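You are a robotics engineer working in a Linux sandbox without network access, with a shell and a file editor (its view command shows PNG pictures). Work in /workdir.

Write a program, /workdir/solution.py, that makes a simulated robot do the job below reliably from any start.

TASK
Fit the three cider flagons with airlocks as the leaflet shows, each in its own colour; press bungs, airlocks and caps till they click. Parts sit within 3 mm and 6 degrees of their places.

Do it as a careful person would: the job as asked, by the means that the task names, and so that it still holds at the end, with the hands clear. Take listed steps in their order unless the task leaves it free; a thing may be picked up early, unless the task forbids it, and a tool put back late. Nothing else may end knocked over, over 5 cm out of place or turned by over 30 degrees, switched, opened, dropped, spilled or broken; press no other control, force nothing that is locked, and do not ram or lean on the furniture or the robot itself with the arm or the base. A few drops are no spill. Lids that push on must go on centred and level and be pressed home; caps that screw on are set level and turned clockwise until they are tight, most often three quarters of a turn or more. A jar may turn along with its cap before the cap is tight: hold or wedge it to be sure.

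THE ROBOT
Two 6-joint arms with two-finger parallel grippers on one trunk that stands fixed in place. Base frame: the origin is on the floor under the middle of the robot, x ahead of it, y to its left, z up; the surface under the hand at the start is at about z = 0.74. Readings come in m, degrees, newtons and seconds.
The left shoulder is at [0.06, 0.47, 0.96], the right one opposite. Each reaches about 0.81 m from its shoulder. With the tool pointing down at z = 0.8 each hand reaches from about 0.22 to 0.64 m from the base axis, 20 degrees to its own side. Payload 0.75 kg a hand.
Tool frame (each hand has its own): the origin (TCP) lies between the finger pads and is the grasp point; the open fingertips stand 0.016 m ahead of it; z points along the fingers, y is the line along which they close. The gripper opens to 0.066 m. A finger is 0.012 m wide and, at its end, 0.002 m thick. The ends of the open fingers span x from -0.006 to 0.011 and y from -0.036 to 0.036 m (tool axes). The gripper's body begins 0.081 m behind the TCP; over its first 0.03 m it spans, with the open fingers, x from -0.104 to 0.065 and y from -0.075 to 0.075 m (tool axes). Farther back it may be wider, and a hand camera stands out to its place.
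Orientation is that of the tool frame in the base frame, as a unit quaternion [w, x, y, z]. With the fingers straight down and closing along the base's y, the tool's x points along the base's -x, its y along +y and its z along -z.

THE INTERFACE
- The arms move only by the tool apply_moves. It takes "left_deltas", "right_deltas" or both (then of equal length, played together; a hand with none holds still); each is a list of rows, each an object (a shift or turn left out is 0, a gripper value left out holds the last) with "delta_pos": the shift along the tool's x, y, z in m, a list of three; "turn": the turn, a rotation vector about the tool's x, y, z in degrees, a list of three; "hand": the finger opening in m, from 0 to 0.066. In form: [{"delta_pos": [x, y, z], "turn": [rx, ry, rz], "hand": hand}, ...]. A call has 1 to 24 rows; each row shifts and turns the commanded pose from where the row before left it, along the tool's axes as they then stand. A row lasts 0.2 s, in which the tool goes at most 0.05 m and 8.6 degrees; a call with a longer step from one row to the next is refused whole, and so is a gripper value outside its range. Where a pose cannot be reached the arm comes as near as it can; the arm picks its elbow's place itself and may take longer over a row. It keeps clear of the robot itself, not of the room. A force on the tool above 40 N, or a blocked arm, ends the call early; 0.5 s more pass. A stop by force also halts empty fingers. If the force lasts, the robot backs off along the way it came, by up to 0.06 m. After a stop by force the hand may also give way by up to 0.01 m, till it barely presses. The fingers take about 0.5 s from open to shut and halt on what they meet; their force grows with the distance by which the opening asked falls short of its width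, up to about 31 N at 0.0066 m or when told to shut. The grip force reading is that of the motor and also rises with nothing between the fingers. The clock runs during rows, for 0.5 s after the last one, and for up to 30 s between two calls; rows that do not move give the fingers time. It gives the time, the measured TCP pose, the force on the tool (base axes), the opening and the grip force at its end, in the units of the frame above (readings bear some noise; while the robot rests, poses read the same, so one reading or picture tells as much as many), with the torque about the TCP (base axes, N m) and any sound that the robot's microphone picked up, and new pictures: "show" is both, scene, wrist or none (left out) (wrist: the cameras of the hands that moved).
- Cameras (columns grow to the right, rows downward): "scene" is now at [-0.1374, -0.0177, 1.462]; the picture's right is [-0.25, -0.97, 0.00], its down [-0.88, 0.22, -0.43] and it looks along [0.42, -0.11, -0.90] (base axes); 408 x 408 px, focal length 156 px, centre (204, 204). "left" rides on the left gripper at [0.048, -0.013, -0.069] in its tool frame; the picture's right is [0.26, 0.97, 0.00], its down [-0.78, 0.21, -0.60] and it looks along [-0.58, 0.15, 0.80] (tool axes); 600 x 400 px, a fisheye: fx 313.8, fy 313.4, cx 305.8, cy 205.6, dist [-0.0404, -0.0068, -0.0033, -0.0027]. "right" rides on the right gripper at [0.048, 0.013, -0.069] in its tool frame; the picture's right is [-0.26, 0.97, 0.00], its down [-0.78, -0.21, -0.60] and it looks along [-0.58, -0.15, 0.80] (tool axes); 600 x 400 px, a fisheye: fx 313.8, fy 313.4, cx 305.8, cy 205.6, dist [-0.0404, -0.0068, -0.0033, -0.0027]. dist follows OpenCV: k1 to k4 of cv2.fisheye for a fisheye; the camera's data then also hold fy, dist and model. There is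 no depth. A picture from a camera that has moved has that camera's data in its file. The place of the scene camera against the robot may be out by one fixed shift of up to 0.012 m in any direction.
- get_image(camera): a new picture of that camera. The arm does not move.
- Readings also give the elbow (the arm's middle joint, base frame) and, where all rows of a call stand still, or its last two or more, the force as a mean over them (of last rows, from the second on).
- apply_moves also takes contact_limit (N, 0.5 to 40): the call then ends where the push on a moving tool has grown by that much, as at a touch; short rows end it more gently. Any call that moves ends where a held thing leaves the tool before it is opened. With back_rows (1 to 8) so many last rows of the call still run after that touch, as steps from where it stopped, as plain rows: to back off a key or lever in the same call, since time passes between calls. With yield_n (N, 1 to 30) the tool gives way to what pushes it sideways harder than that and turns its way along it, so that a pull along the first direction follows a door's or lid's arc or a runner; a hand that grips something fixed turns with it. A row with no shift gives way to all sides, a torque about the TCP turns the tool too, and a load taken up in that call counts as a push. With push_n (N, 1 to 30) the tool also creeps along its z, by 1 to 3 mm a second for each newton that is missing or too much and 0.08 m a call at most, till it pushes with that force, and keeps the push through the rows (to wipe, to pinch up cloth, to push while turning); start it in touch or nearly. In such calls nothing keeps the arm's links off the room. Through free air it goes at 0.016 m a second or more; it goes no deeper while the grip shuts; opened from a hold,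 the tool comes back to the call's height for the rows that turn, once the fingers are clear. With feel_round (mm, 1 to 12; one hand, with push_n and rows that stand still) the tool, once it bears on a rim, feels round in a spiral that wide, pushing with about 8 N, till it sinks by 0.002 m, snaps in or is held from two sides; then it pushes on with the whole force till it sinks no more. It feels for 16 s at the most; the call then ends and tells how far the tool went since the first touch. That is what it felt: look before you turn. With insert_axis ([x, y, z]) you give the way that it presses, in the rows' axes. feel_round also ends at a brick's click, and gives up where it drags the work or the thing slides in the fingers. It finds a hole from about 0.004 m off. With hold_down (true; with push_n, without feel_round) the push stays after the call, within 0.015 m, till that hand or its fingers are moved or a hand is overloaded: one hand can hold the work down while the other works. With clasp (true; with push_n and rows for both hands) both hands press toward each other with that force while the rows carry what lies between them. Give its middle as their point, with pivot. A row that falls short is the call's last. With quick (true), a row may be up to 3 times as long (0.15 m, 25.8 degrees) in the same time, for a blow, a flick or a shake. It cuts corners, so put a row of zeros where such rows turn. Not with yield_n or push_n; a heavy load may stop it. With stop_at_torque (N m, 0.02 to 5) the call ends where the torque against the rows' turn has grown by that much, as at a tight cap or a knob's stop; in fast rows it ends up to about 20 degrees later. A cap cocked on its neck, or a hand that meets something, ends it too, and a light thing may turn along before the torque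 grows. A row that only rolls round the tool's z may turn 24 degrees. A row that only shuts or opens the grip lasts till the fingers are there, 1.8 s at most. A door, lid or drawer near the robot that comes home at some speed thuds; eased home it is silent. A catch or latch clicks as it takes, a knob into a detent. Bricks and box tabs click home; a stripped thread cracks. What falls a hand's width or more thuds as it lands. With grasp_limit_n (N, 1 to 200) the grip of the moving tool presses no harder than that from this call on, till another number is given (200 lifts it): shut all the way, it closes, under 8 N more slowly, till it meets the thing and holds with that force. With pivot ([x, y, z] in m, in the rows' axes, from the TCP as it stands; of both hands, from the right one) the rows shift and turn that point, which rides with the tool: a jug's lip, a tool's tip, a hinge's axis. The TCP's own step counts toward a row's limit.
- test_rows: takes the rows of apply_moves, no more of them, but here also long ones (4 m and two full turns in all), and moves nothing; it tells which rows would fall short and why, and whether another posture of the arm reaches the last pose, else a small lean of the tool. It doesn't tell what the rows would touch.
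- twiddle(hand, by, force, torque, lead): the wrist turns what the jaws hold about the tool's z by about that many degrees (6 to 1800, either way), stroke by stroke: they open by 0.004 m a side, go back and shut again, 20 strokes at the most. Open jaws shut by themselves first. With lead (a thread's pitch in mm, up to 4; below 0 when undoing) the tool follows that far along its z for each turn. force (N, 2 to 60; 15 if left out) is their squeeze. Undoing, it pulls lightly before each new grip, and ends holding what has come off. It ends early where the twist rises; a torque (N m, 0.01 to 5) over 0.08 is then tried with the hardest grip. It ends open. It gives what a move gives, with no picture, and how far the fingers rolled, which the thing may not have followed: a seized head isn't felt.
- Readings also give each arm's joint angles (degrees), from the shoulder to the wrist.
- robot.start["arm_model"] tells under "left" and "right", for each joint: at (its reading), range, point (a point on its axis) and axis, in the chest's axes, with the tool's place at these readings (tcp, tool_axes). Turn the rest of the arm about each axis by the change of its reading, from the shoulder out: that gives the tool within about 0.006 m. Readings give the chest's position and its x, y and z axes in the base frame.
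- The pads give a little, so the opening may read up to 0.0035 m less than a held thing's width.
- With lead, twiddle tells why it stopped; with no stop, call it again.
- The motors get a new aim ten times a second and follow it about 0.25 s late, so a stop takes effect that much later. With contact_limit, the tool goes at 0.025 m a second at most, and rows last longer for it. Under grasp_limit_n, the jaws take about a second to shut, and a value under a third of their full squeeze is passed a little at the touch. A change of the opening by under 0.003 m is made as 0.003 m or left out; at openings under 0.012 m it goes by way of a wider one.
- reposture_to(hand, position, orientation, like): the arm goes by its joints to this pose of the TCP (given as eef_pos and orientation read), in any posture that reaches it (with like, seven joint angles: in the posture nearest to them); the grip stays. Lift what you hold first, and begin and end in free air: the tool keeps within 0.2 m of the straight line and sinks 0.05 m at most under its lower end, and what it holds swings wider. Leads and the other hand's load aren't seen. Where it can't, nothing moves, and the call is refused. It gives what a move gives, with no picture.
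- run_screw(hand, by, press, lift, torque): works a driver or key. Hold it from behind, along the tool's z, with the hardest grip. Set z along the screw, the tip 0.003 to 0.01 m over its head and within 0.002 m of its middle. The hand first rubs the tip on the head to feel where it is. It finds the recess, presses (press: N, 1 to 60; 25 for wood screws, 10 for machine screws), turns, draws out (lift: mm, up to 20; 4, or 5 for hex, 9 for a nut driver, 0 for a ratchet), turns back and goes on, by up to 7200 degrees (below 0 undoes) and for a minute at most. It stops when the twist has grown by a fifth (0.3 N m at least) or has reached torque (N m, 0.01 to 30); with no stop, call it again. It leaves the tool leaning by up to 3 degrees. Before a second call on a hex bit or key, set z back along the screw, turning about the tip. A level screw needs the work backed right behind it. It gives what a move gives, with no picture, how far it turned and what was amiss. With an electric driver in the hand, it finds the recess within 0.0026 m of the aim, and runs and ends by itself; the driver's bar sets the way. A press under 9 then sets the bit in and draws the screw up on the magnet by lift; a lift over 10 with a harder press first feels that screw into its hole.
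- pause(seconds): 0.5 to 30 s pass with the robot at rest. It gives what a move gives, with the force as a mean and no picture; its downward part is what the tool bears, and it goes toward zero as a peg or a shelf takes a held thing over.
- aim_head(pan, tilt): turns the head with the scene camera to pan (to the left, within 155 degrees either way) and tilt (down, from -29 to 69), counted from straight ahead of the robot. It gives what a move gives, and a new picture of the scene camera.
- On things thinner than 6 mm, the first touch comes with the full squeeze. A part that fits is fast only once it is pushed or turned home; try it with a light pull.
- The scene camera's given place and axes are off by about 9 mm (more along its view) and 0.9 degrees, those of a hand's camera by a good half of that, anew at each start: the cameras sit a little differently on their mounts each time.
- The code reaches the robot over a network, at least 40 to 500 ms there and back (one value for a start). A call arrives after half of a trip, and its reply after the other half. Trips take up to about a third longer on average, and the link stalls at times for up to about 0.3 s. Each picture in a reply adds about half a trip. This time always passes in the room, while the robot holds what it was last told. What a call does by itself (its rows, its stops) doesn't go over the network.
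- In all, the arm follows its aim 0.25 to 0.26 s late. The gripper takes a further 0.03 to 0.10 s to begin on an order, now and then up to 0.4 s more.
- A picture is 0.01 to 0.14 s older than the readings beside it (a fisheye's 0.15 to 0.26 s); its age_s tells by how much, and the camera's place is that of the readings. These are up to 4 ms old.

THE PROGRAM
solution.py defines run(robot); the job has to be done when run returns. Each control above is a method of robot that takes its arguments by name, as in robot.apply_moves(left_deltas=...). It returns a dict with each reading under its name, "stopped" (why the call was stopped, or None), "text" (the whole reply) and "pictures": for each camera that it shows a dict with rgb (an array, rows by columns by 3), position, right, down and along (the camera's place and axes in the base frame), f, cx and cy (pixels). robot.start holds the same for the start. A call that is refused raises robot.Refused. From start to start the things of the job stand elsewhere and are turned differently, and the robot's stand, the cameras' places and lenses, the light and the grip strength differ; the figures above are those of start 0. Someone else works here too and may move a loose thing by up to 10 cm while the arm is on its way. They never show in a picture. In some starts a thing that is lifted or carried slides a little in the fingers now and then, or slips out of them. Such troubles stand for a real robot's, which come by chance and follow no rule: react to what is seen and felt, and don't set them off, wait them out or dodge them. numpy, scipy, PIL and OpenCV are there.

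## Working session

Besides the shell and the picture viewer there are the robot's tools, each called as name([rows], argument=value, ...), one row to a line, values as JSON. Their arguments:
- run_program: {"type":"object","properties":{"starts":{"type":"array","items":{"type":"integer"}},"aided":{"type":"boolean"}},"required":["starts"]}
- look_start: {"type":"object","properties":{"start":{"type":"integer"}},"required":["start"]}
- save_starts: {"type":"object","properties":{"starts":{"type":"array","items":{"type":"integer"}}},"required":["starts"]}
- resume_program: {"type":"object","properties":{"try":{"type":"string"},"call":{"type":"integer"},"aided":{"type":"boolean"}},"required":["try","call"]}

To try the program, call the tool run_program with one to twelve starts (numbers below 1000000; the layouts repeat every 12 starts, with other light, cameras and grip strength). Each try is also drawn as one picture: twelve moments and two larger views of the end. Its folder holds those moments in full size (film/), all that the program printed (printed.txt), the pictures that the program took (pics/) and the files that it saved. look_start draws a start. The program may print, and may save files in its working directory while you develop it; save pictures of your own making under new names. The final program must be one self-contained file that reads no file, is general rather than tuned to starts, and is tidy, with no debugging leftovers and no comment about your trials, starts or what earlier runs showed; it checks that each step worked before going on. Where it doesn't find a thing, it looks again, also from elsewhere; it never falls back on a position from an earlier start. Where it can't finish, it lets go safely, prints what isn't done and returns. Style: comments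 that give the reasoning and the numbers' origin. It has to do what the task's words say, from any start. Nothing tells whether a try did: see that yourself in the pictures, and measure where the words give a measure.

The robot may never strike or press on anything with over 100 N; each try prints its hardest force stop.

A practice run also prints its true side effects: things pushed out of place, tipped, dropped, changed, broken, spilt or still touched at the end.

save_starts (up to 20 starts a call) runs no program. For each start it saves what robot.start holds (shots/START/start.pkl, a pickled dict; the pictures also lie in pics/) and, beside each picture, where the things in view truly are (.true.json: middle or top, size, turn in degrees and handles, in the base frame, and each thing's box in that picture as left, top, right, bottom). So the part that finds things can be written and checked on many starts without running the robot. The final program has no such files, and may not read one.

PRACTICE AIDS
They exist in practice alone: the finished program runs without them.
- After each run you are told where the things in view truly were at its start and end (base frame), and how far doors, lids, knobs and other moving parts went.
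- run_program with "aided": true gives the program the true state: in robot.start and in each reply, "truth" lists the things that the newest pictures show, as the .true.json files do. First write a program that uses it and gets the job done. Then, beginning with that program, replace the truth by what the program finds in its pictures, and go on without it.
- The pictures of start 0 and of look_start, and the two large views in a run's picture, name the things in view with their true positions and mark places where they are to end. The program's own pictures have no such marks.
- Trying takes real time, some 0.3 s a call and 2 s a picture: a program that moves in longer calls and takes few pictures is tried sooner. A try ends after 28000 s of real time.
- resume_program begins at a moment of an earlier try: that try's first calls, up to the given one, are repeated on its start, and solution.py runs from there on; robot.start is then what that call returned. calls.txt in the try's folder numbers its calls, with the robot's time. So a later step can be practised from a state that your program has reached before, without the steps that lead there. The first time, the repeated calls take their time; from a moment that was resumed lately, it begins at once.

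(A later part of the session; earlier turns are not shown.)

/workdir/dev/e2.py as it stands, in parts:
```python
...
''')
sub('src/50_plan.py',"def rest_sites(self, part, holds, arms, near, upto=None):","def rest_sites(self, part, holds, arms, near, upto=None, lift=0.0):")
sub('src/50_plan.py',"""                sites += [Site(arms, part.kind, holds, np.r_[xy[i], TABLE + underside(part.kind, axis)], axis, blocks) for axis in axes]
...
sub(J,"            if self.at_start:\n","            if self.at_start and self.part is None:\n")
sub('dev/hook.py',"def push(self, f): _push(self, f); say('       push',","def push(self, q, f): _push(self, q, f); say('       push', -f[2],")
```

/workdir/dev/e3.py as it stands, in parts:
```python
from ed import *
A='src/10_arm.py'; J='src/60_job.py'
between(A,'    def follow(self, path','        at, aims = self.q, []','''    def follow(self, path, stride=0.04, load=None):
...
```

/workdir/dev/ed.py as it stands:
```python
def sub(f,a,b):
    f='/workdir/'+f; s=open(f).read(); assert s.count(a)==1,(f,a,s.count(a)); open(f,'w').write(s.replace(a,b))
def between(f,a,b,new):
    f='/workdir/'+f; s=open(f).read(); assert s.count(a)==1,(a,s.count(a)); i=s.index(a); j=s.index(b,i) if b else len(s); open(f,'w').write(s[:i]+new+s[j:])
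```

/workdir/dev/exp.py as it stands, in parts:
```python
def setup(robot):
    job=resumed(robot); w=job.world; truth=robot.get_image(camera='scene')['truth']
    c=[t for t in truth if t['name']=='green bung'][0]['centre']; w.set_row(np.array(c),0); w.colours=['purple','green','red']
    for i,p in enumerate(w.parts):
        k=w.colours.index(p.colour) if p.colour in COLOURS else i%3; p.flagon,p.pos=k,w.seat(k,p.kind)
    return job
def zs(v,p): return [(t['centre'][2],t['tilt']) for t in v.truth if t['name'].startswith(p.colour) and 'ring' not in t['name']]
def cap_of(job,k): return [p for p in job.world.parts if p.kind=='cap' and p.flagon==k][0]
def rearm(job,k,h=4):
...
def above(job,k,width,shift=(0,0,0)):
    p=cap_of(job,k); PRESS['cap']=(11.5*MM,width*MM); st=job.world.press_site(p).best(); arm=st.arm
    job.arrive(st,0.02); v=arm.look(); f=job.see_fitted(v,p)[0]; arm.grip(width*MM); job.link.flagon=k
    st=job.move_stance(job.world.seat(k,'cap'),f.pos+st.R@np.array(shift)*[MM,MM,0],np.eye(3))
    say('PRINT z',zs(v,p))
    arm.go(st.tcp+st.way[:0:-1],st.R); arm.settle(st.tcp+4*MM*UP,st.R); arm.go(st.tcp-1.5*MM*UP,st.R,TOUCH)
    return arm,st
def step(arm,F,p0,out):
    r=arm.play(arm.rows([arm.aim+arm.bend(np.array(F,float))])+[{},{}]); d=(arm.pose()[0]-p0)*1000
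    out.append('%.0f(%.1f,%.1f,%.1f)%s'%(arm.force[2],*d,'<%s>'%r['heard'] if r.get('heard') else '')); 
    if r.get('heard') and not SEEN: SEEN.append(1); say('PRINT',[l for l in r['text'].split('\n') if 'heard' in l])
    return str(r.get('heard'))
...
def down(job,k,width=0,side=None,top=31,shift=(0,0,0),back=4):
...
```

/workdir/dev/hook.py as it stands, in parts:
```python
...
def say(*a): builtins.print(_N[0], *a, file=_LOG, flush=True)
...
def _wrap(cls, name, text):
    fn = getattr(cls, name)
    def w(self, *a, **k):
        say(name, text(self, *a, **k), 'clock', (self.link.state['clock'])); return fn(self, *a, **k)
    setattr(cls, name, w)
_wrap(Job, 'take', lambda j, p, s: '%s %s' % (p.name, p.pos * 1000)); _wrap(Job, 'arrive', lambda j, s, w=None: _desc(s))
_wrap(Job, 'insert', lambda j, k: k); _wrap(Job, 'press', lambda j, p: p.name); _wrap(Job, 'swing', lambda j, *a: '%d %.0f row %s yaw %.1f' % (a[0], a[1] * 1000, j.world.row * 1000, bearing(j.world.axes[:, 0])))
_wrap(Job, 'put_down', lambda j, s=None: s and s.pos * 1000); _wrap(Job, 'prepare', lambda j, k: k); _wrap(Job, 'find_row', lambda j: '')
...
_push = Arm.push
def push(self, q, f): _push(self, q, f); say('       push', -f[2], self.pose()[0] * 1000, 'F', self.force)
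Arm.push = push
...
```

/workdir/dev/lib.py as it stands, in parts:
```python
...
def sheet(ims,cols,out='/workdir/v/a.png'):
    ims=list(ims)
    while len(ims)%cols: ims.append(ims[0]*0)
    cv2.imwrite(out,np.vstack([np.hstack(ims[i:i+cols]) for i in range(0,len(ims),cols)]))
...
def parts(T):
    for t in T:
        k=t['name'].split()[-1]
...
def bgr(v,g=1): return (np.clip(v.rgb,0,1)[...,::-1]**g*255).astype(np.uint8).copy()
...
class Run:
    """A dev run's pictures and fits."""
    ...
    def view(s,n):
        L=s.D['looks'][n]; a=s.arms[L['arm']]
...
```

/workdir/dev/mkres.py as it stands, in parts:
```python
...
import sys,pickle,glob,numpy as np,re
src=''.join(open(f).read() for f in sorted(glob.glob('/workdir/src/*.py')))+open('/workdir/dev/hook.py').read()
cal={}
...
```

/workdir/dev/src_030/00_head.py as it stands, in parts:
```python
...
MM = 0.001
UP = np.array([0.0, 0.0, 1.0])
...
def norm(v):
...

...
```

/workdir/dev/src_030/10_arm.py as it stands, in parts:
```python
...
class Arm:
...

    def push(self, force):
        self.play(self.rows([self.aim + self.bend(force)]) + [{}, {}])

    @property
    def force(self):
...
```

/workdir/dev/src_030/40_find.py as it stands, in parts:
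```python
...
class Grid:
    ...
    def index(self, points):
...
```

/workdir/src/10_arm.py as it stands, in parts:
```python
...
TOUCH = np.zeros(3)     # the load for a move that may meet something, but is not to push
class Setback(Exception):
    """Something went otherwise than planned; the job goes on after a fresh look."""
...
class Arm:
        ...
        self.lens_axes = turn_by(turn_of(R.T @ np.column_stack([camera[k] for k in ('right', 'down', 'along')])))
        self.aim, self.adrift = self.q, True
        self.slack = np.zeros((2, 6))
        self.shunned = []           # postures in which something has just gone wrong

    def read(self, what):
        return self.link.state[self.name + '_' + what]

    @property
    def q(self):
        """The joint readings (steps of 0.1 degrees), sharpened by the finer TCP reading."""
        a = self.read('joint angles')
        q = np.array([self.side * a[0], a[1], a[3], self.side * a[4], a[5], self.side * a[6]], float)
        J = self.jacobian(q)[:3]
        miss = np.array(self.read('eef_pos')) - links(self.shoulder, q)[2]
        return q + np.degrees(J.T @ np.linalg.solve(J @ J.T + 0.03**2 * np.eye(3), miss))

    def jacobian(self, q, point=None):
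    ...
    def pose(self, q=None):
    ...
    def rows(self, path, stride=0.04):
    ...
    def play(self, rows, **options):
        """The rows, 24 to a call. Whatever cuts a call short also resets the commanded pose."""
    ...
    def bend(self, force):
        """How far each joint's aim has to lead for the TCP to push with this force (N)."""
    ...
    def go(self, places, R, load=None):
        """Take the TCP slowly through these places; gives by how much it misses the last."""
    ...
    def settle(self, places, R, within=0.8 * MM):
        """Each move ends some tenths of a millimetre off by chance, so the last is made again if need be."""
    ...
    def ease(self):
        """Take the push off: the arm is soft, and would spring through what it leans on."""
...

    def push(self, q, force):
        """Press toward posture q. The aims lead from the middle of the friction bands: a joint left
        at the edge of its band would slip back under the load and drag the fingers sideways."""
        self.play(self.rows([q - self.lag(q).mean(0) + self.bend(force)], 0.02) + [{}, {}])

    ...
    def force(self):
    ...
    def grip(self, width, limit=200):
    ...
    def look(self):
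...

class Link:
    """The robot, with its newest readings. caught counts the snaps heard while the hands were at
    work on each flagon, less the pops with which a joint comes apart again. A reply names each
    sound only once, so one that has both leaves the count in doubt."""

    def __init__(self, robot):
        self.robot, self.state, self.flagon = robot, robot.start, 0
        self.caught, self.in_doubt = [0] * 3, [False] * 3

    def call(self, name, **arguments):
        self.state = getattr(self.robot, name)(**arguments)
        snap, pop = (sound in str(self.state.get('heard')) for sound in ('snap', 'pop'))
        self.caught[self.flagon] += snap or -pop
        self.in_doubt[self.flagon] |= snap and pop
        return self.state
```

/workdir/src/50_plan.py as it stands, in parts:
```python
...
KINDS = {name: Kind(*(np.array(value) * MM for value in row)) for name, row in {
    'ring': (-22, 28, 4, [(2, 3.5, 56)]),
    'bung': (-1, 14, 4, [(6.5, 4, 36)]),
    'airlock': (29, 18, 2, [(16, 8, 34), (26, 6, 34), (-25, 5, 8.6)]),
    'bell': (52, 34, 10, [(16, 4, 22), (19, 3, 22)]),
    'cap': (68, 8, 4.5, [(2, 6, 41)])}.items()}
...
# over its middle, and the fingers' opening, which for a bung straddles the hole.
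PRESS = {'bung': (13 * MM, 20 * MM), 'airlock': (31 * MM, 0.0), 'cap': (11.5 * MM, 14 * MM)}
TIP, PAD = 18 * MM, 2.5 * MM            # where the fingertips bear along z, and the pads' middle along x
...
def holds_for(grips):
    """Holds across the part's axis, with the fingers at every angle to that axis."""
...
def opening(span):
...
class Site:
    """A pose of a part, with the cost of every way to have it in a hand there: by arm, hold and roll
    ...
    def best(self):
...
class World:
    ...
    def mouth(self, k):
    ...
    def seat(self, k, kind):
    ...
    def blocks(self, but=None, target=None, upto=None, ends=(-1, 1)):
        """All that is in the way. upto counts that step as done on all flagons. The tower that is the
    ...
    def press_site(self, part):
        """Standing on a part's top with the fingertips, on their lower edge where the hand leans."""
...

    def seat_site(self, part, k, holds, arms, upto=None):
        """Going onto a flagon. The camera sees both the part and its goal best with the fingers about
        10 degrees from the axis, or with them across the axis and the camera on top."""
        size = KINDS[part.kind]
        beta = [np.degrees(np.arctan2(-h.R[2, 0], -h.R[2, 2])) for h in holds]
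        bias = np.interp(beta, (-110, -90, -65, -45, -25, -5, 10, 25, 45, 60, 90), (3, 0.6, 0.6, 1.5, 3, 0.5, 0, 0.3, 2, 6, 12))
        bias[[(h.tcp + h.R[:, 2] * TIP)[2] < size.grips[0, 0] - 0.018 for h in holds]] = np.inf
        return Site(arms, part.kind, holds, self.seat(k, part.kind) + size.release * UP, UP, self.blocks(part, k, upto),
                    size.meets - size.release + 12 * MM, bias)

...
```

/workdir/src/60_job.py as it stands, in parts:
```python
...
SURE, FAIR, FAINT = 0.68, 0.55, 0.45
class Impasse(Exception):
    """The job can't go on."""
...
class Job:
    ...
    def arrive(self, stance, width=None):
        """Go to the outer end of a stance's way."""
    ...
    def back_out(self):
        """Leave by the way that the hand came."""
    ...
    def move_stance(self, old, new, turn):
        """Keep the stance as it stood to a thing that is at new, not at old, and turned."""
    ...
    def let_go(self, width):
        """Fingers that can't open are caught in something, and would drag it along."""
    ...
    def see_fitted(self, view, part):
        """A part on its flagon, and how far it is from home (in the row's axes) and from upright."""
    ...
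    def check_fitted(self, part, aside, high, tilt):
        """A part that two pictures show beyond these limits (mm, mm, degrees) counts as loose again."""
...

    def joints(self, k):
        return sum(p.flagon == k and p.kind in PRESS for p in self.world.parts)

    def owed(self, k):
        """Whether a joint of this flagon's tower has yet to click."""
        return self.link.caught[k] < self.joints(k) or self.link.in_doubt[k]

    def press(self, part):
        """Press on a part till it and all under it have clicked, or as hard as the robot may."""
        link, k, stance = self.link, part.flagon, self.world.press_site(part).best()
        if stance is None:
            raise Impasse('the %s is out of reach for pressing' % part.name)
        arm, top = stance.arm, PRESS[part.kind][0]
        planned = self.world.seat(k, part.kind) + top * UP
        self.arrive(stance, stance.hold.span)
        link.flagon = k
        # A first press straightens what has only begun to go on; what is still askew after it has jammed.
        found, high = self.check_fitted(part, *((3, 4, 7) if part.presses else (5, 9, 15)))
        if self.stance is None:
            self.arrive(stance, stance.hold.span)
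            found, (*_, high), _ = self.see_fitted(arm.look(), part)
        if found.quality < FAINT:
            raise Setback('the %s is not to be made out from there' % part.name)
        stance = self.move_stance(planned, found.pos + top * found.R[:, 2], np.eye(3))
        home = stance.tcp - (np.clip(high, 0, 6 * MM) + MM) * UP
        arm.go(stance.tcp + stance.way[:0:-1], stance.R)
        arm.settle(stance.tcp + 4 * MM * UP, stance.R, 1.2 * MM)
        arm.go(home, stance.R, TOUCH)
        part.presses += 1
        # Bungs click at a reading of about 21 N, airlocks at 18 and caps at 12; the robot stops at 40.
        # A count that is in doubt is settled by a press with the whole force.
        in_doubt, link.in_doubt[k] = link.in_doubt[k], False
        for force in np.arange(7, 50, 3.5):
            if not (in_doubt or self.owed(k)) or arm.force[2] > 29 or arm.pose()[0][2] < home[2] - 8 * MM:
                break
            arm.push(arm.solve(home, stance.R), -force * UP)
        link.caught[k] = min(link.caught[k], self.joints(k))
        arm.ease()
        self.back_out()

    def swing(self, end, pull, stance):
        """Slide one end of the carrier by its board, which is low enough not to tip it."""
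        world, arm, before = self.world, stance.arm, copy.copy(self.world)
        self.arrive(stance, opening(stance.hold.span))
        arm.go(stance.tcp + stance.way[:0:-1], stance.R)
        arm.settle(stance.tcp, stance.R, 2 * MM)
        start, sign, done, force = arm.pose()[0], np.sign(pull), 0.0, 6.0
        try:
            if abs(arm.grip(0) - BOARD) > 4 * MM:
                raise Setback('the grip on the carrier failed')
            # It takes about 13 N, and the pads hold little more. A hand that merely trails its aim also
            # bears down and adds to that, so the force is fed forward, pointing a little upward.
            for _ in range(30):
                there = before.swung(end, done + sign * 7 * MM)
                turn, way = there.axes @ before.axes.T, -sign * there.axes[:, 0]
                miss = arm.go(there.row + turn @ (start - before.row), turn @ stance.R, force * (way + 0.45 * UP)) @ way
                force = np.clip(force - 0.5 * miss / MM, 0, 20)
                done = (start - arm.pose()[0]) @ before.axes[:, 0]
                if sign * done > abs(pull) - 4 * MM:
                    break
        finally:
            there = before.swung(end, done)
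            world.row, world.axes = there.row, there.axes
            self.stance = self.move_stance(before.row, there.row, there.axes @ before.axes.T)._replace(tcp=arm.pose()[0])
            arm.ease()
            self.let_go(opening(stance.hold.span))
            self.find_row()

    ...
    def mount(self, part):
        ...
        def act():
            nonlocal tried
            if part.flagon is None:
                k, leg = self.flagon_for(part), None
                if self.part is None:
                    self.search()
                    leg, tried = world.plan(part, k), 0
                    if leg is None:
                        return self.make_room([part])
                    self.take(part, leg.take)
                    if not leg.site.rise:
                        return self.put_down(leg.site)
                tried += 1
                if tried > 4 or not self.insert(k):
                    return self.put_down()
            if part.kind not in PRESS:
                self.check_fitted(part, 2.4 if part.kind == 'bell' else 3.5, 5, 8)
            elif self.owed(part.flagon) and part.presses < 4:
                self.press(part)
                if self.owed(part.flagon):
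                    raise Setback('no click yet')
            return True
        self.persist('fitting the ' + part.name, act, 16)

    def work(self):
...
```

```bash
cd /workdir/dev; cat exp_lib.py > exp.py; cat >> exp.py <<'E'
def pull(job,k,grip=True):
    w=job.world; p=cap_of(job,k)
    st=w.seat_site(p,k,holds_for(KINDS['cap'].grips),job.arms).best(); arm=st.arm
    st=st._replace(tcp=st.tcp-4.5*MM*UP); job.arrive(st,opening(st.hold.span))
    f=job.see_fitted(arm.look(),p)[0]; st=job.move_stance(w.seat(k,'cap'),f.pos,np.eye(3))
    arm.go(st.tcp+st.way[:0:-1],st.R); arm.go(st.tcp-2*MM*UP,st.R); arm.go(st.tcp,st.R); arm.ease()
    if grip: arm.grip(0,20)
    p0=arm.pose()[0]; out=[]
    while len(out)<20 and arm.pose()[0][2]<p0[2]+.003: step(arm,1.0*UP,p0,out)
    say('PRINT pull',k,grip,' '.join(out)); arm.ease(); job.let_go(opening(st.hold.span)); job.back_out()
def twist(job,k,width):
    arm,st=above(job,k,width); p0=arm.pose()[0]; out=[]
    while arm.force[2]<22 and len(out)<14: step(arm,-3.5*UP,p0,out)
    for d in (.5,.5,.5,.5,1,1):
        arm.aim0=arm.aim; q=arm.q; r=arm.play(arm.rows([arm.aim+[0,0,0,0,0,d]])+[{},{}]); out.append('tw%.1f%s'%(arm.q[5]-q[5],r.get('heard') or ''))
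    say('PRINT twist',k,width,' '.join(out)); arm.ease(); job.back_out()
def _run(robot):
    job=setup(robot)
    for f in (lambda:pull(job,1,False),lambda:pull(job,1),lambda:down(job,1,top=27),lambda:pull(job,1),lambda:down(job,0,14,top=29),lambda:down(job,0,14,(1,0),top=20,back=0),lambda:twist(job,0,14),lambda:pull(job,0)):
        try: f()
        except Exception: say('PRINT',traceback.format_exc()[-300:]); job.back_out()
E
python mkres.py exp.py 031_start35; cd ..; python -c "import solution"
```

```text
(no output)
```

resume_program(try="031_start35", call=723, aided=true)

```text
start 35: the program ran to its end; ended at 1468 s after 157 calls; force stops 0; side effects: none; picture: runs/037_start35/film.png
truly, at the start (base frame, m): red neck ring middle [0.287, -0.126, 0.746], turned -15.0 degrees; float bell middle [0.392, -0.728, 0.761], turned -9.0 degrees; green neck ring middle [0.252, 0.121, 0.746], turned -87.0 degrees; float bell middle [0.293, -0.493, 0.761], turned 117.0 degrees; purple neck ring middle [0.581, 0.011, 0.746], turned 133.0 degrees; float bell middle [0.333, -0.615, 0.761], turned -2.0 degrees; red bung middle [0.549, 0.207, 0.753], turned -129.0 degrees; red airlock middle [0.55, -0.412, 0.757], turned -174.0 degrees; red dust cap middle [0.317, -0.763, 0.751], turned 18.0 degrees; green bung middle [0.563, -0.156, 0.753], turned 74.0 degrees; green airlock middle [0.52, -0.52, 0.757], turned -60.0 degrees; green dust cap middle [0.554, -0.615, 0.751], turned 141.0 degrees; purple bung middle [0.542, -0.243, 0.753], turned 58.0 degrees; purple airlock middle [0.29, -0.377, 0.757], turned 114.0 degrees; purple dust cap middle [0.511, -0.334, 0.751], turned 13.0 degrees; flagon carrier middle [0.4, -0.25, 0.81], turned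 -90.0 degrees
truly, at the end (base frame, m): red neck ring middle [0.399, -0.141, 0.858], turned 82.0 degrees; float bell middle [0.399, -0.141, 0.932], turned 141.0 degrees; green neck ring middle [0.4, -0.25, 0.858], turned 123.0 degrees; float bell middle [0.399, -0.251, 0.933], turned -79.0 degrees; purple neck ring middle [0.401, -0.36, 0.858], turned 59.0 degrees; red bung middle [0.399, -0.141, 0.879], turned -120.0 degrees; red airlock middle [0.399, -0.141, 0.909], turned -173.0 degrees; red dust cap middle [0.399, -0.141, 0.948], turned -149.0 degrees; green bung middle [0.4, -0.25, 0.88], turned 51.0 degrees; green airlock middle [0.4, -0.25, 0.91], turned -167.0 degrees; green dust cap middle [0.4, -0.25, 0.949], turned -144.0 degrees; purple bung middle [0.4, -0.36, 0.88], turned 33.0 degrees; purple airlock middle [0.4, -0.36, 0.91], turned 175.0 degrees; purple dust cap middle [0.4, -0.36, 0.949], turned -118.0 degrees; flagon carrier middle [0.4, -0.25, 0.81], turned -90.0 degrees; airlock stand middle [0.395, -0.57, 0.753], turned -90.0 degrees
```

```bash
cd /workdir/runs; grep -E 'PRINT|Trace|Error|Setback|!!' 037_start35/log.txt | cut -c1-520
```

```text
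15 PRINT pull 1 False -3(-0.0,0.0,0.3) -0(0.4,0.1,0.3) -1(0.6,0.1,0.5) -2(0.9,0.1,0.8) -5(0.9,0.3,1.3) -2(1.7,0.9,1.8) -5(2.4,1.3,3.6)
32 PRINT pull 1 True -3(-0.1,-0.1,0.1) -3(0.0,0.0,0.3) -4(0.3,0.1,1.5) -1(0.4,0.1,1.8) -5(0.5,0.2,2.2) -5(0.7,0.4,3.1)
39 PRINT z [(0.88, 0), (0.91, 0), (0.949, 0)]
48 PRINT 1 0 (0, 0, 0) None 9(0.2,-0.5,-0.2) 13(-0.3,0.1,-0.5) 18(0.3,-0.4,-0.6) 23(0.3,-0.2,-1.6) 27(0.2,-0.3,-1.7) 30(0.2,-0.3,-1.7)
51 PRINT after [(0.879, 0), (0.909, 0), (0.948, 0)]
67 PRINT pull 1 True 0(0.0,0.0,0.1) 1(0.3,0.6,0.3) -1(0.3,0.6,0.3) -2(0.2,0.4,1.3) -3(0.2,0.4,1.6) -5(0.3,0.6,2.1) -5(0.3,0.7,2.6) -3(0.8,0.9,3.3)
74 PRINT z [(0.879, 0), (0.909, 0), (0.948, 0)]
84 PRINT 0 14 (0, 0, 0) None 8(-0.1,-0.0,-0.1) 10(-0.2,-0.1,-0.2) 17(-0.1,-0.3,-0.4) 21(-0.1,-0.2,-0.4) 25(-0.1,-0.2,-0.5) 31(-0.3,-0.2,-0.6)
87 PRINT after [(0.879, 0), (0.909, 0), (0.948, 0)]
91 PRINT z [(0.879, 0), (0.909, 0), (0.948, 0)]
107   !! pop None 
107 PRINT ['heard: pop']
110 PRINT 0 14 (0, 0, 0) (1, 0) 11(0.0,-0.1,-0.3) 15(0.1,-0.2,-0.5) 20(0.0,-0.2,-0.5) SIDE 20(0.0,-0.2,-0.5) 17(-0.0,-0.0,-0.4) 16(0.1,-0.0,-0.4) 18(0.2,-0.0,-0.4) 15(0.2,-0.0,-0.3) 14(0.3,-0.0,-0.3) 19(0.3,-0.0,-0.4) 16(0.4,-0.0,-0.4) 13(1.3,0.1,-0.0)<pop> 21(4.4,0.8,0.2) 22(3.7,0.4,0.3) 29(3.6,0.4,0.2)
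113 PRINT after [(0.88, 0), (0.91, 0), (0.949, 0)]
117 PRINT z [(0.88, 0), (0.91, 0), (0.949, 0)]
131 PRINT twist 0 14 15(1.5,0.3,-0.5) 16(1.4,0.2,-0.7) 20(1.2,0.2,-0.9) 23(0.9,0.3,-1.3) tw0.2 tw0.7 tw0.2 tw0.7 tw0.9 tw0.9
151 PRINT pull 0 True 0(0.3,0.4,0.2) 0(0.4,0.4,0.3) -2(0.8,0.4,1.0) -1(0.9,0.4,1.2) -3(1.0,0.5,1.5) -4(1.2,0.4,2.0) -3(1.4,0.3,2.3) -2(2.4,0.5,2.6) -4(2.6,0.5,2.9) -6(2.7,1.0,3.7)
```

```bash
cd /workdir/dev; cat exp_lib.py > exp.py; cat >> exp.py <<'E'
def bung_push(job,k,lift=0):
    w=job.world; p=[p for p in w.parts if p.kind=='bung' and p.flagon==k][0]
    holds=[h for h in holds_for([(9*MM,6*MM,36*MM)]) if abs(h.R[2,2])<0.6]
    st=Site(job.arms,None,holds,w.seat(k,'bung'),UP,[b for b in w.blocks() if norm(b.xy[:2]-w.mouth(k)[:2])>.01 or b.top<.87],0.0).best(); arm=st.arm
    job.arrive(st,0.055); f=job.see_fitted(arm.look(),p)[0]; st=job.move_stance(w.seat(k,'bung'),f.pos,np.eye(3))
    arm.go(st.tcp+st.way[:0:-1],st.R); arm.settle(st.tcp,st.R); arm.grip(0); p0=arm.pose()[0]; out=[]; say('PRINT gripped',arm.read('width'),zs(arm.look(),p))
    if lift: arm.go(p0+lift*MM*UP,st.R,TOUCH); arm.go(p0,st.R,TOUCH)
    while arm.force[2]<30 and len(out)<12 and arm.pose()[0][2]>p0[2]-.008: step(arm,-3.5*UP,p0,out)
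    say('PRINT bung',' '.join(out)); arm.ease(); job.let_go(.055); job.back_out(); say('PRINT after',zs(arm.look(),p))
def tap(job,k):
    arm,st=above(job,k,0); arm.go(st.tcp+12*MM*UP,st.R); down=st.R.T@-UP
    r=job.link.call('apply_moves',**{arm.name+'_deltas':[{'delta_pos':(0.030*down).tolist()},{'delta_pos':(-0.030*down).tolist()},{}]})
    say('PRINT tap',r.get('heard'),r['stopped']); job.back_out(); say('PRINT after',zs(arm.look(),cap_of(job,k)))
def _run(robot):
    job=setup(robot)
    for f in (lambda:bung_push(job,2),lambda:bung_push(job,1),lambda:rearm(job,1),lambda:tap(job,1),lambda:tap(job,0)):
        try: f()
        except Exception: say('PRINT',traceback.format_exc()[-300:]); job.back_out()
E
python mkres.py exp.py 031_start35; cd ..; python -c "import solution"
```

```text
(no output)
```

resume_program(try="031_start35", call=723, aided=true)

```text
start 35: the program ran to its end; ended at 1377 s after 81 calls; force stops 0; side effects: none; picture: runs/038_start35/film.png
truly, at the start (base frame, m): red neck ring middle [0.287, -0.126, 0.746], turned -15.0 degrees; float bell middle [0.392, -0.728, 0.761], turned -9.0 degrees; green neck ring middle [0.252, 0.121, 0.746], turned -87.0 degrees; float bell middle [0.293, -0.493, 0.761], turned 117.0 degrees; purple neck ring middle [0.581, 0.011, 0.746], turned 133.0 degrees; float bell middle [0.333, -0.615, 0.761], turned -2.0 degrees; red bung middle [0.549, 0.207, 0.753], turned -129.0 degrees; red airlock middle [0.55, -0.412, 0.757], turned -174.0 degrees; red dust cap middle [0.317, -0.763, 0.751], turned 18.0 degrees; green bung middle [0.563, -0.156, 0.753], turned 74.0 degrees; green airlock middle [0.52, -0.52, 0.757], turned -60.0 degrees; green dust cap middle [0.554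, -0.615, 0.751], turned 141.0 degrees; purple bung middle [0.542, -0.243, 0.753], turned 58.0 degrees; purple airlock middle [0.29, -0.377, 0.757], turned 114.0 degrees; purple dust cap middle [0.511, -0.334, 0.751], turned 13.0 degrees; flagon carrier middle [0.4, -0.25, 0.81], turned -90.0 degrees
truly, at the end (base frame, m): red neck ring middle [0.399, -0.141, 0.858], turned 82.0 degrees; float bell middle [0.4, -0.14, 0.932], turned 143.0 degrees; green neck ring middle [0.4, -0.25, 0.858], turned 123.0 degrees; float bell middle [0.399, -0.25, 0.933], turned -74.0 degrees; purple neck ring middle [0.401, -0.36, 0.858], turned 59.0 degrees; red bung middle [0.4, -0.14, 0.879], turned -118.0 degrees; red airlock middle [0.4, -0.14, 0.909], turned -171.0 degrees; red dust cap middle [0.4, -0.14, 0.948], turned -147.0 degrees; green bung middle [0.4, -0.25, 0.88], turned 55.0 degrees; green airlock middle [0.4, -0.25, 0.91], turned -162.0 degrees; green dust cap middle [0.4, -0.25, 0.949], turned -140.0 degrees; purple bung middle [0.4, -0.36, 0.879], turned 33.0 degrees; purple airlock middle [0.4, -0.36, 0.909], turned 176.0 degrees; purple dust cap middle [0.4, -0.36, 0.948], turned -115.0 degrees; flagon carrier middle [0.4, -0.25, 0.81], turned -90.0 degrees; airlock stand middle [0.395, -0.57, 0.753], turned -90.0 degrees
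```

```bash
cd /workdir/runs; grep -E 'PRINT|Trace|Error|Setback|!!' 038_start35/log.txt | cut -c1-520
```

```text
10 PRINT gripped 0.0345 [(0.879, 1), (0.909, 1), (0.948, 1)]
15   !! snap None 
15 PRINT ['heard: snap']
19 PRINT bung 6(0.2,0.1,-0.1) 9(0.3,0.1,-0.2) 12(0.3,0.1,-0.2) 16(0.5,0.1,-0.4) 20(0.1,0.4,-0.3)<snap> 21(0.2,0.4,-0.5) 26(0.0,0.2,-0.7) 27(0.2,0.1,-1.3) 33(0.2,0.0,-1.3)
23 PRINT after [(0.879, 0), (0.909, 0), (0.948, 0)]
31 PRINT gripped 0.0348 [(0.879, 0), (0.909, 0), (0.948, 0)]
37   !! snap None 
41 PRINT bung 3(0.0,0.0,0.0) 6(-0.1,0.0,0.0) 8(-0.3,-0.1,0.0) 10(-0.7,-0.1,-0.1) 12(-0.7,-0.2,-0.2) 12(-1.6,-0.4,-2.0)<snap> 15(-2.1,-0.8,-3.1) 17(-3.3,-1.2,-5.5) 19(-4.4,-1.5,-7.3) 18(-6.1,-2.0,-11.6)
45 PRINT after [(0.879, 0), (0.909, 0), (0.948, 0)]
53   !! pop None 
54 PRINT lifted [(0.883, 0), (0.914, 0), (0.952, 0)]
60 PRINT z [(0.88, 0), (0.91, 0), (0.949, 0)]
65 PRINT tap None None
67 PRINT after [(0.88, 0), (0.91, 0), (0.949, 0)]
71 PRINT z [(0.879, 0), (0.909, 0), (0.948, 0)]
76 PRINT tap None None
78 PRINT after [(0.879, 0), (0.909, 0), (0.948, 0)]
```

```bash
cd /workdir/dev && cat > e4.py <<'E'
from ed import *
A='src/10_arm.py'; J='src/60_job.py'; P='src/50_plan.py'
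between(A,'class Link:',None,'''class Link:
    """The robot, with its newest readings. For each flagon it counts the snaps heard while the
    hands were at work on it, and the pops with which a joint comes apart again."""

    def __init__(self, robot):
        self.robot, self.state, self.flagon = robot, robot.start, 0
        self.snaps, self.pops = [0] * 3, [0] * 3

    def call(self, name, **arguments):
        self.state = getattr(self.robot, name)(**arguments)
        heard = str(self.state.get('heard'))
        self.snaps[self.flagon] += heard.count('snap')
        self.pops[self.flagon] += heard.count('pop')
        return self.state
''')
between(A,'    def push(self, q, force):','    @property\n    def force','''    def push(self, force):
        self.play(self.rows([self.aim + self.bend(force)]) + [{}, {}])

''')
sub('dev/hook.py',"def push(self, q, f): _push(self, q, f); say('       push', -f[2],","def push(self, f): _push(self, f); say('       push',")
sub('dev/hook.py',"_wrap(Job, 'insert',","_wrap(Job, 'press_by_sides', lambda j, p: p.name); _wrap(Job, 'insert',")
between(J,'    def joints(self, k):','    def swing(self, end, pull, stance):','''    def owed(self, k):
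        """Whether a joint of this flagon's tower has yet to click."""
        return self.link.snaps[k] - self.link.pops[k] < sum(p.flagon == k and p.kind in PRESS for p in self.world.parts)

    def bear_down(self, k, step, travel):
        """Push down by steps till flagon k owes no click. Bungs click at a reading of about 21 N,
        airlocks at 18 and caps at 12; the robot stops at 40."""
        arm = self.arm
        easy, floor, self.link.flagon = arm.aim, arm.pose()[0][2] - travel, k
        for _ in range(int(56 / step)):
            if self.owed(k) and arm.force[2] < 28 and norm(arm.force) < 34 and arm.pose()[0][2] > floor:
                arm.push(-step * UP)
        arm.play(arm.rows([easy], 0.01))

    def press(self, part):
        """Press on a part's top with the fingertips."""
        k, stance = part.flagon, self.world.press_site(part).best()
        if stance is None:
            raise Impasse('the %s is out of reach for pressing' % part.name)
        arm, top = stance.arm, PRESS[part.kind][0]
        planned = self.world.seat(k, part.kind) + top * UP
        self.arrive(stance, stance.hold.span)
        # A first press straightens what has only begun to go on; what is still askew after it has jammed.
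        found, high = self.check_fitted(part, *((3, 4, 7) if part.presses else (5, 9, 15)))
        if self.stance is None:
            self.arrive(stance, stance.hold.span)
            found, (*_, high), _ = self.see_fitted(arm.look(), part)
        if found.quality < FAINT:
            raise Setback('the %s is not to be made out from there' % part.name)
        stance = self.move_stance(planned, found.pos + top * found.R[:, 2], np.eye(3))
        arm.go(stance.tcp + stance.way[:0:-1], stance.R)
        arm.settle(stance.tcp + 4 * MM * UP, stance.R, 1.2 * MM)
        self.link.flagon = k
        arm.go(stance.tcp - (np.clip(high, 0, 6 * MM) + MM) * UP, stance.R, TOUCH)
        part.presses += 1
        # The fingers drag sideways with up to half of their push, and some 5 N on top of the tower
        # lever the bung out of its click. So a cap gets no more than it needs.
        self.bear_down(k, 2.0 if part.kind == 'cap' else 3.5, 10 * MM)
        self.back_out()

    def press_by_sides(self, part):
        """A joint clicks only under a push on its own part, so one that is covered is pushed in a grip."""
        stance = self.world.side_site(part).best()
        if stance:
            arm, planned = stance.arm, self.world.seat(part.flagon, part.kind)
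            self.arrive(stance, opening(stance.hold.span))
            found = self.see_fitted(arm.look(), part)[0]
            stance = self.move_stance(planned, found.pos if found.quality > FAINT else planned, np.eye(3))
            arm.go(stance.tcp + stance.way[:0:-1], stance.R)
            arm.settle(stance.tcp, stance.R)
            arm.grip(0)
            self.bear_down(part.flagon, 3.5, 6 * MM)
            arm.ease()
            self.let_go(opening(stance.hold.span))
            self.back_out()

''')
sub(J,"""                self.press(part)
                if self.owed(part.flagon):
""","""                self.press(part)
                for under in world.parts[:world.parts.index(part)]:
                    if under.flagon == part.flagon and under.kind in PRESS and self.link.pops[part.flagon] and self.owed(part.flagon):
                        self.press_by_sides(under)
                if self.owed(part.flagon):
""")
sub(P,"'cap': (11.5 * MM, 14 * MM)}","'cap': (11.5 * MM, 0.0)}")
sub(P,"    def seat_site(self,",'''    def side_site(self, part):
        """Gripping the bung's flange or the airlock's cup in a finished tower, 9 mm above their middles:
        with nearly level fingers that pass under the cap, and opened as wide as for a cap."""
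        holds = [h for h in holds_for([(9 * MM, 6 * MM, 42 * MM)]) if abs(h.R[2, 2]) < 0.6]
        return Site(self.arms, None, holds, self.seat(part.flagon, part.kind), UP, self.blocks(),
                    bias=[3 * h.R[2, 2] ** 2 + (h.R[2, 0] < 0) for h in holds])

    def seat_site(self,''')
E
python e4.py; cd ../runs; grep -vE "  go|  v[0-9]|push|line_up" 031_start27/log.txt | awk '$1>230' | cut -c1-140 | head -70
```

```text
232 put_down [ 480.  -440.   751.5] clock 430.8
232 arrive right lean 50 roll 0 cost 0.3 q [ -16   45   99   50   66 -140] clock 430.8
239 take green airlock [ 730.2 -203.7  757. ] clock 445.6
239 arrive right lean 0 roll -45 cost 8.6 q [  18   67   46   24   24 -124] clock 445.6
255        grip 0.0 24.5
256 PRINT moving the green airlock: the grip on the green airlock failed
257 take green airlock [ 725.9 -203.7  757. ] clock 485.0
257 arrive right lean 5 roll -45 cost 9.5 q [  17   67   46   33   28 -132] clock 485.0
260 PRINT moving the green airlock: the green airlock has been moved
260 take red cap [ 652.1 -226.2  751.5] clock 502.4
260 arrive right lean 20 roll 0 cost 0.0 q [24 59 53 -2 47  1] clock 502.4
270        grip 40.0 19.0
272 put_down [ 570.  -430.   751.5] clock 526.1
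272 arrive right lean 20 roll 1 cost 0.1 q [ -2  43  86  24  46 -86] clock 526.1
278 swing 1 -95 row [412.7  76.1 880. ] yaw 0.4 clock 536.7
278 arrive left lean 55 roll 0 cost 6.1 q [ -57   26  138  110   51 -159] clock 536.7
284        grip 12.0 30.5
299 find_row  clock 571.5
306 found row [458.1  73.2 880. ] -14.282893370204084
306 swing -1 -89 row [458.1  73.2 880. ] yaw -14.3 clock 587.0
306 arrive right lean 55 roll 7 cost 3.6 q [ 72  43  97 -74  57 141] clock 587.0
313        grip 13.0 31.0
329 find_row  clock 623.6
336 found row [504.7  69.1 880. ] 1.0018748411565541
336 take green ring [706.3 522.4 746. ] clock 642.0
336 arrive left lean 20 roll 0 cost 0.8 q [ 4 64 44  1 56 -1] clock 642.0
349        grip 53.7 17.5
351 insert 1 clock 665.1
351 arrive left lean 19 roll -0 cost 0.4 q [-42  42  64   1  59  -3] clock 665.1
372 take purple ring [ 580. -230.  746.] clock 693.7
372 arrive right lean 15 roll 0 cost 0.3 q [ 29  49  72 -12  44  35] clock 693.7
389        grip 53.7 17.9
391 insert 0 clock 724.9
391 arrive right lean 15 roll 0 cost 0.2 q [45 50 47 -2 66  0] clock 724.9
415 take red ring [433. 335. 746.] clock 758.9
415 arrive left lean 10 roll 0 cost 0.2 q [-25  30 110  15  43 -94] clock 758.9
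426        grip 55.0 18.2
428 insert 2 clock 782.2
428 arrive left lean 10 roll 0 cost 0.2 q [-34  34  76   0  63  -1] clock 782.2
446 prepare bung clock 807.3
446 take green bung [544.1 355.2 753. ] clock 807.3
446 arrive left lean 15 roll 0 cost 0.1 q [-18  39  91  16  44 -57] clock 807.3
455        grip 31.0 17.7
457 insert 1 clock 830.2
457 arrive left lean 15 roll 1 cost 0.1 q [-42  45  52   2  72  -4] clock 830.2
473 press green bung clock 855.1
473 arrive left lean 15 roll 0 cost 0.0 q [-42  46  49   1  74  -2] clock 855.1
487   !! snap None 
489 take purple bung [540. 440. 753.] clock 876.4
489 arrive left lean 35 roll 0 cost 0.2 q [ -17   38  101   53   45 -109] clock 876.4
501        grip 30.7 18.0
503 insert 0 clock 897.8
503 arrive left lean 36 roll -0 cost 1.2 q [-49  49  51   3  48  -4] clock 897.8
522 press purple bung clock 929.3
522 arrive right lean 20 roll 0 cost 0.1 q [45 44 53 -2 62  0] clock 929.3
540   !! snap None 
542 take red bung [372.2 426.  753. ] clock 964.0
542 arrive left lean 10 roll 0 cost 0.2 q [ -13   21  125   13   43 -127] clock 964.0
554        grip 30.7 16.6
556 insert 2 clock 987.9
556 arrive left lean 10 roll -0 cost 0.0 q [-34  32  74   0  66  -3] clock 987.9
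576 press red bung clock 1017.1
576 arrive left lean 10 roll 0 cost 0.0 q [-33  33  71   0  69  -1] clock 1017.1
589   !! snap None 
591 prepare airlock clock 1037.5
591 PRINT stopped: fitting the green airlock failed
592 PRINT not done: red airlock, green airlock, purple airlock, white bell, white bell, white bell, red cap, green cap, purple cap
592 real time 1076.5289902687073
```

```bash
cd /workdir/runs; awk '$1>=239 && $1<=260' 031_start27/log.txt | cut -c1-150; grep -m1 "^[0-9]* row" 031_start27/log.txt | cut -c1-400; cd ../dev; python - <<'E'
from lib import *
R=Run('031_start27'); ims=[]
for n,L in enumerate(R.D['looks']):
    if 240<L['call']<261: ims.append(bgr(R.view(n)))
sheet(ims,2)
E
```

```text
239 take green airlock [ 730.2 -203.7  757. ] clock 445.6
239 arrive right lean 0 roll -45 cost 8.6 q [  18   67   46   24   24 -124] clock 445.6
243        go5 z 780.1 miss [-1.3 -4.1 -3.2] F [-17.   -3.7   3.3] 
244      v43 see_loose green airlock q 0.82 n 160 moved [-4.3  0.   5.1] 1.0° est-true [ 2.9 -3.7  5.1] ttilt 90
245        go1 z 778.1 miss [ 0.3 -1.9 -0.5] F [-15.1  -5.7   5.4] 
246        go1 z 778.1 miss [-0.3 -2.6 -3.2] F [-13.5  -1.8   4.2] 
247        go1 z 778.1 miss [-0.3 -1.2 -2.9] F [19.4  5.9 -6.5] 
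248        go1 z 778.1 miss [-0.1 -1.5  0.3] F [-3.1 -1.2 -4.4] 
249        go1 z 778.1 miss [-0.6  0.  -1.5] F [13.2  3.4 -3. ] 
250        go1 z 771.3 miss [0.9 1.5 1.5] F [-17.2  -4.1   5.2] 
251        go1 z 771.3 miss [ 1.  -0.9 -0.4] F [18.3  6.5 -6.9] 
252        go1 z 771.3 miss [-0.6 -0.6 -2.7] F [20.4  4.8 -6.9] 
253        go1 z 771.3 miss [-0.6 -0.7 -2.4] F [11.5  2.7 -7.3] 
254        go1 z 771.3 miss [0.2 0.3 2.1] F [17.9  4.  -7.3] 
255        grip 0.0 24.5
256 PRINT moving the green airlock: the grip on the green airlock failed
257 take green airlock [ 725.9 -203.7  757. ] clock 485.0
257 arrive right lean 5 roll -45 cost 9.5 q [  17   67   46   33   28 -132] clock 485.0
260      v44 see_loose green airlock q 0.11 n 47 moved [7.5 0.2 5.2] 7.7° est-true [ -7.7 -15.6   5.2] ttilt 90
260      v44 see_loose green airlock q 0.81 n 211 moved [-0.  -0.1  0. ] 0.0° est-true [ 3.2 -3.7  5.4] ttilt 90
260      v44 see_loose green airlock q 0.81 n 186 moved [10.3 11.3  0.7] 4.4° est-true [ 2.7 -4.2  5.9] ttilt 90
260 PRINT moving the green airlock: the green airlock has been moved
260 take red cap [ 652.1 -226.2  751.5] clock 502.4
260 arrive right lean 20 roll 0 cost 0.0 q [24 59 53 -2 47  1] clock 502.4
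44 row [506.2  51.4 880. ] -0.19373231051850998 ['purple', 'green', 'red'] [(array([ 496., -274.]), -3), (array([822.4, 109.9]), -12)] [array([-0.9, -0.1, -0.2,  2. ,  1.4, -1.1]), array([-0.3,  0.3, -0.5,  0.8, -3. , -2.7])] [array([ 47.4,  12. , -64.7]), array([ 44.6, -12.3, -59.4])]
```

View /workdir/v/a.png

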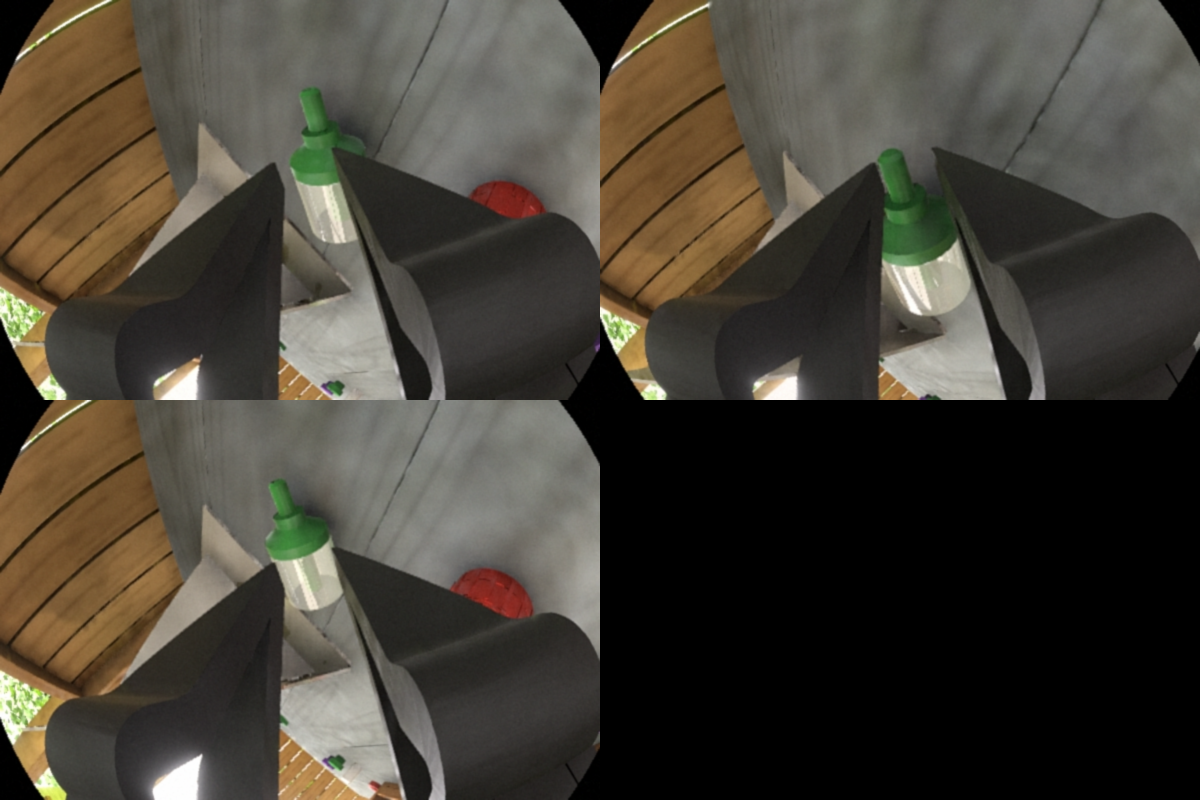

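```bash
cd /workdir; ls; wc -l src/*; ls runs | tail -30; cat dev/build.sh
```

```text
dev
log.txt
pics
runs
shots
solution.py
src
start0
v
    75 src/00_head.py
   205 src/10_arm.py
    95 src/20_shapes.py
   221 src/30_view.py
   246 src/40_find.py
   429 src/50_plan.py
   632 src/60_job.py
  1903 total
028_start9
029_start1
029_start3
029_start4
029_start6
030_start10
030_start4
030_start5
030_start7
030_start8
030_start9
031_start24
031_start25
031_start26
031_start27
031_start28
031_start29
031_start30
031_start31
031_start32
031_start33
031_start34
031_start35
032_start35
033_start35
034_start35
035_start35
036_start35
037_start35
038_start35
cd /workdir; cat src/*.py > solution.py; [ "$1" = final ] || cat dev/hook.py >> solution.py; python -c "import solution" && wc -l solution.py
```

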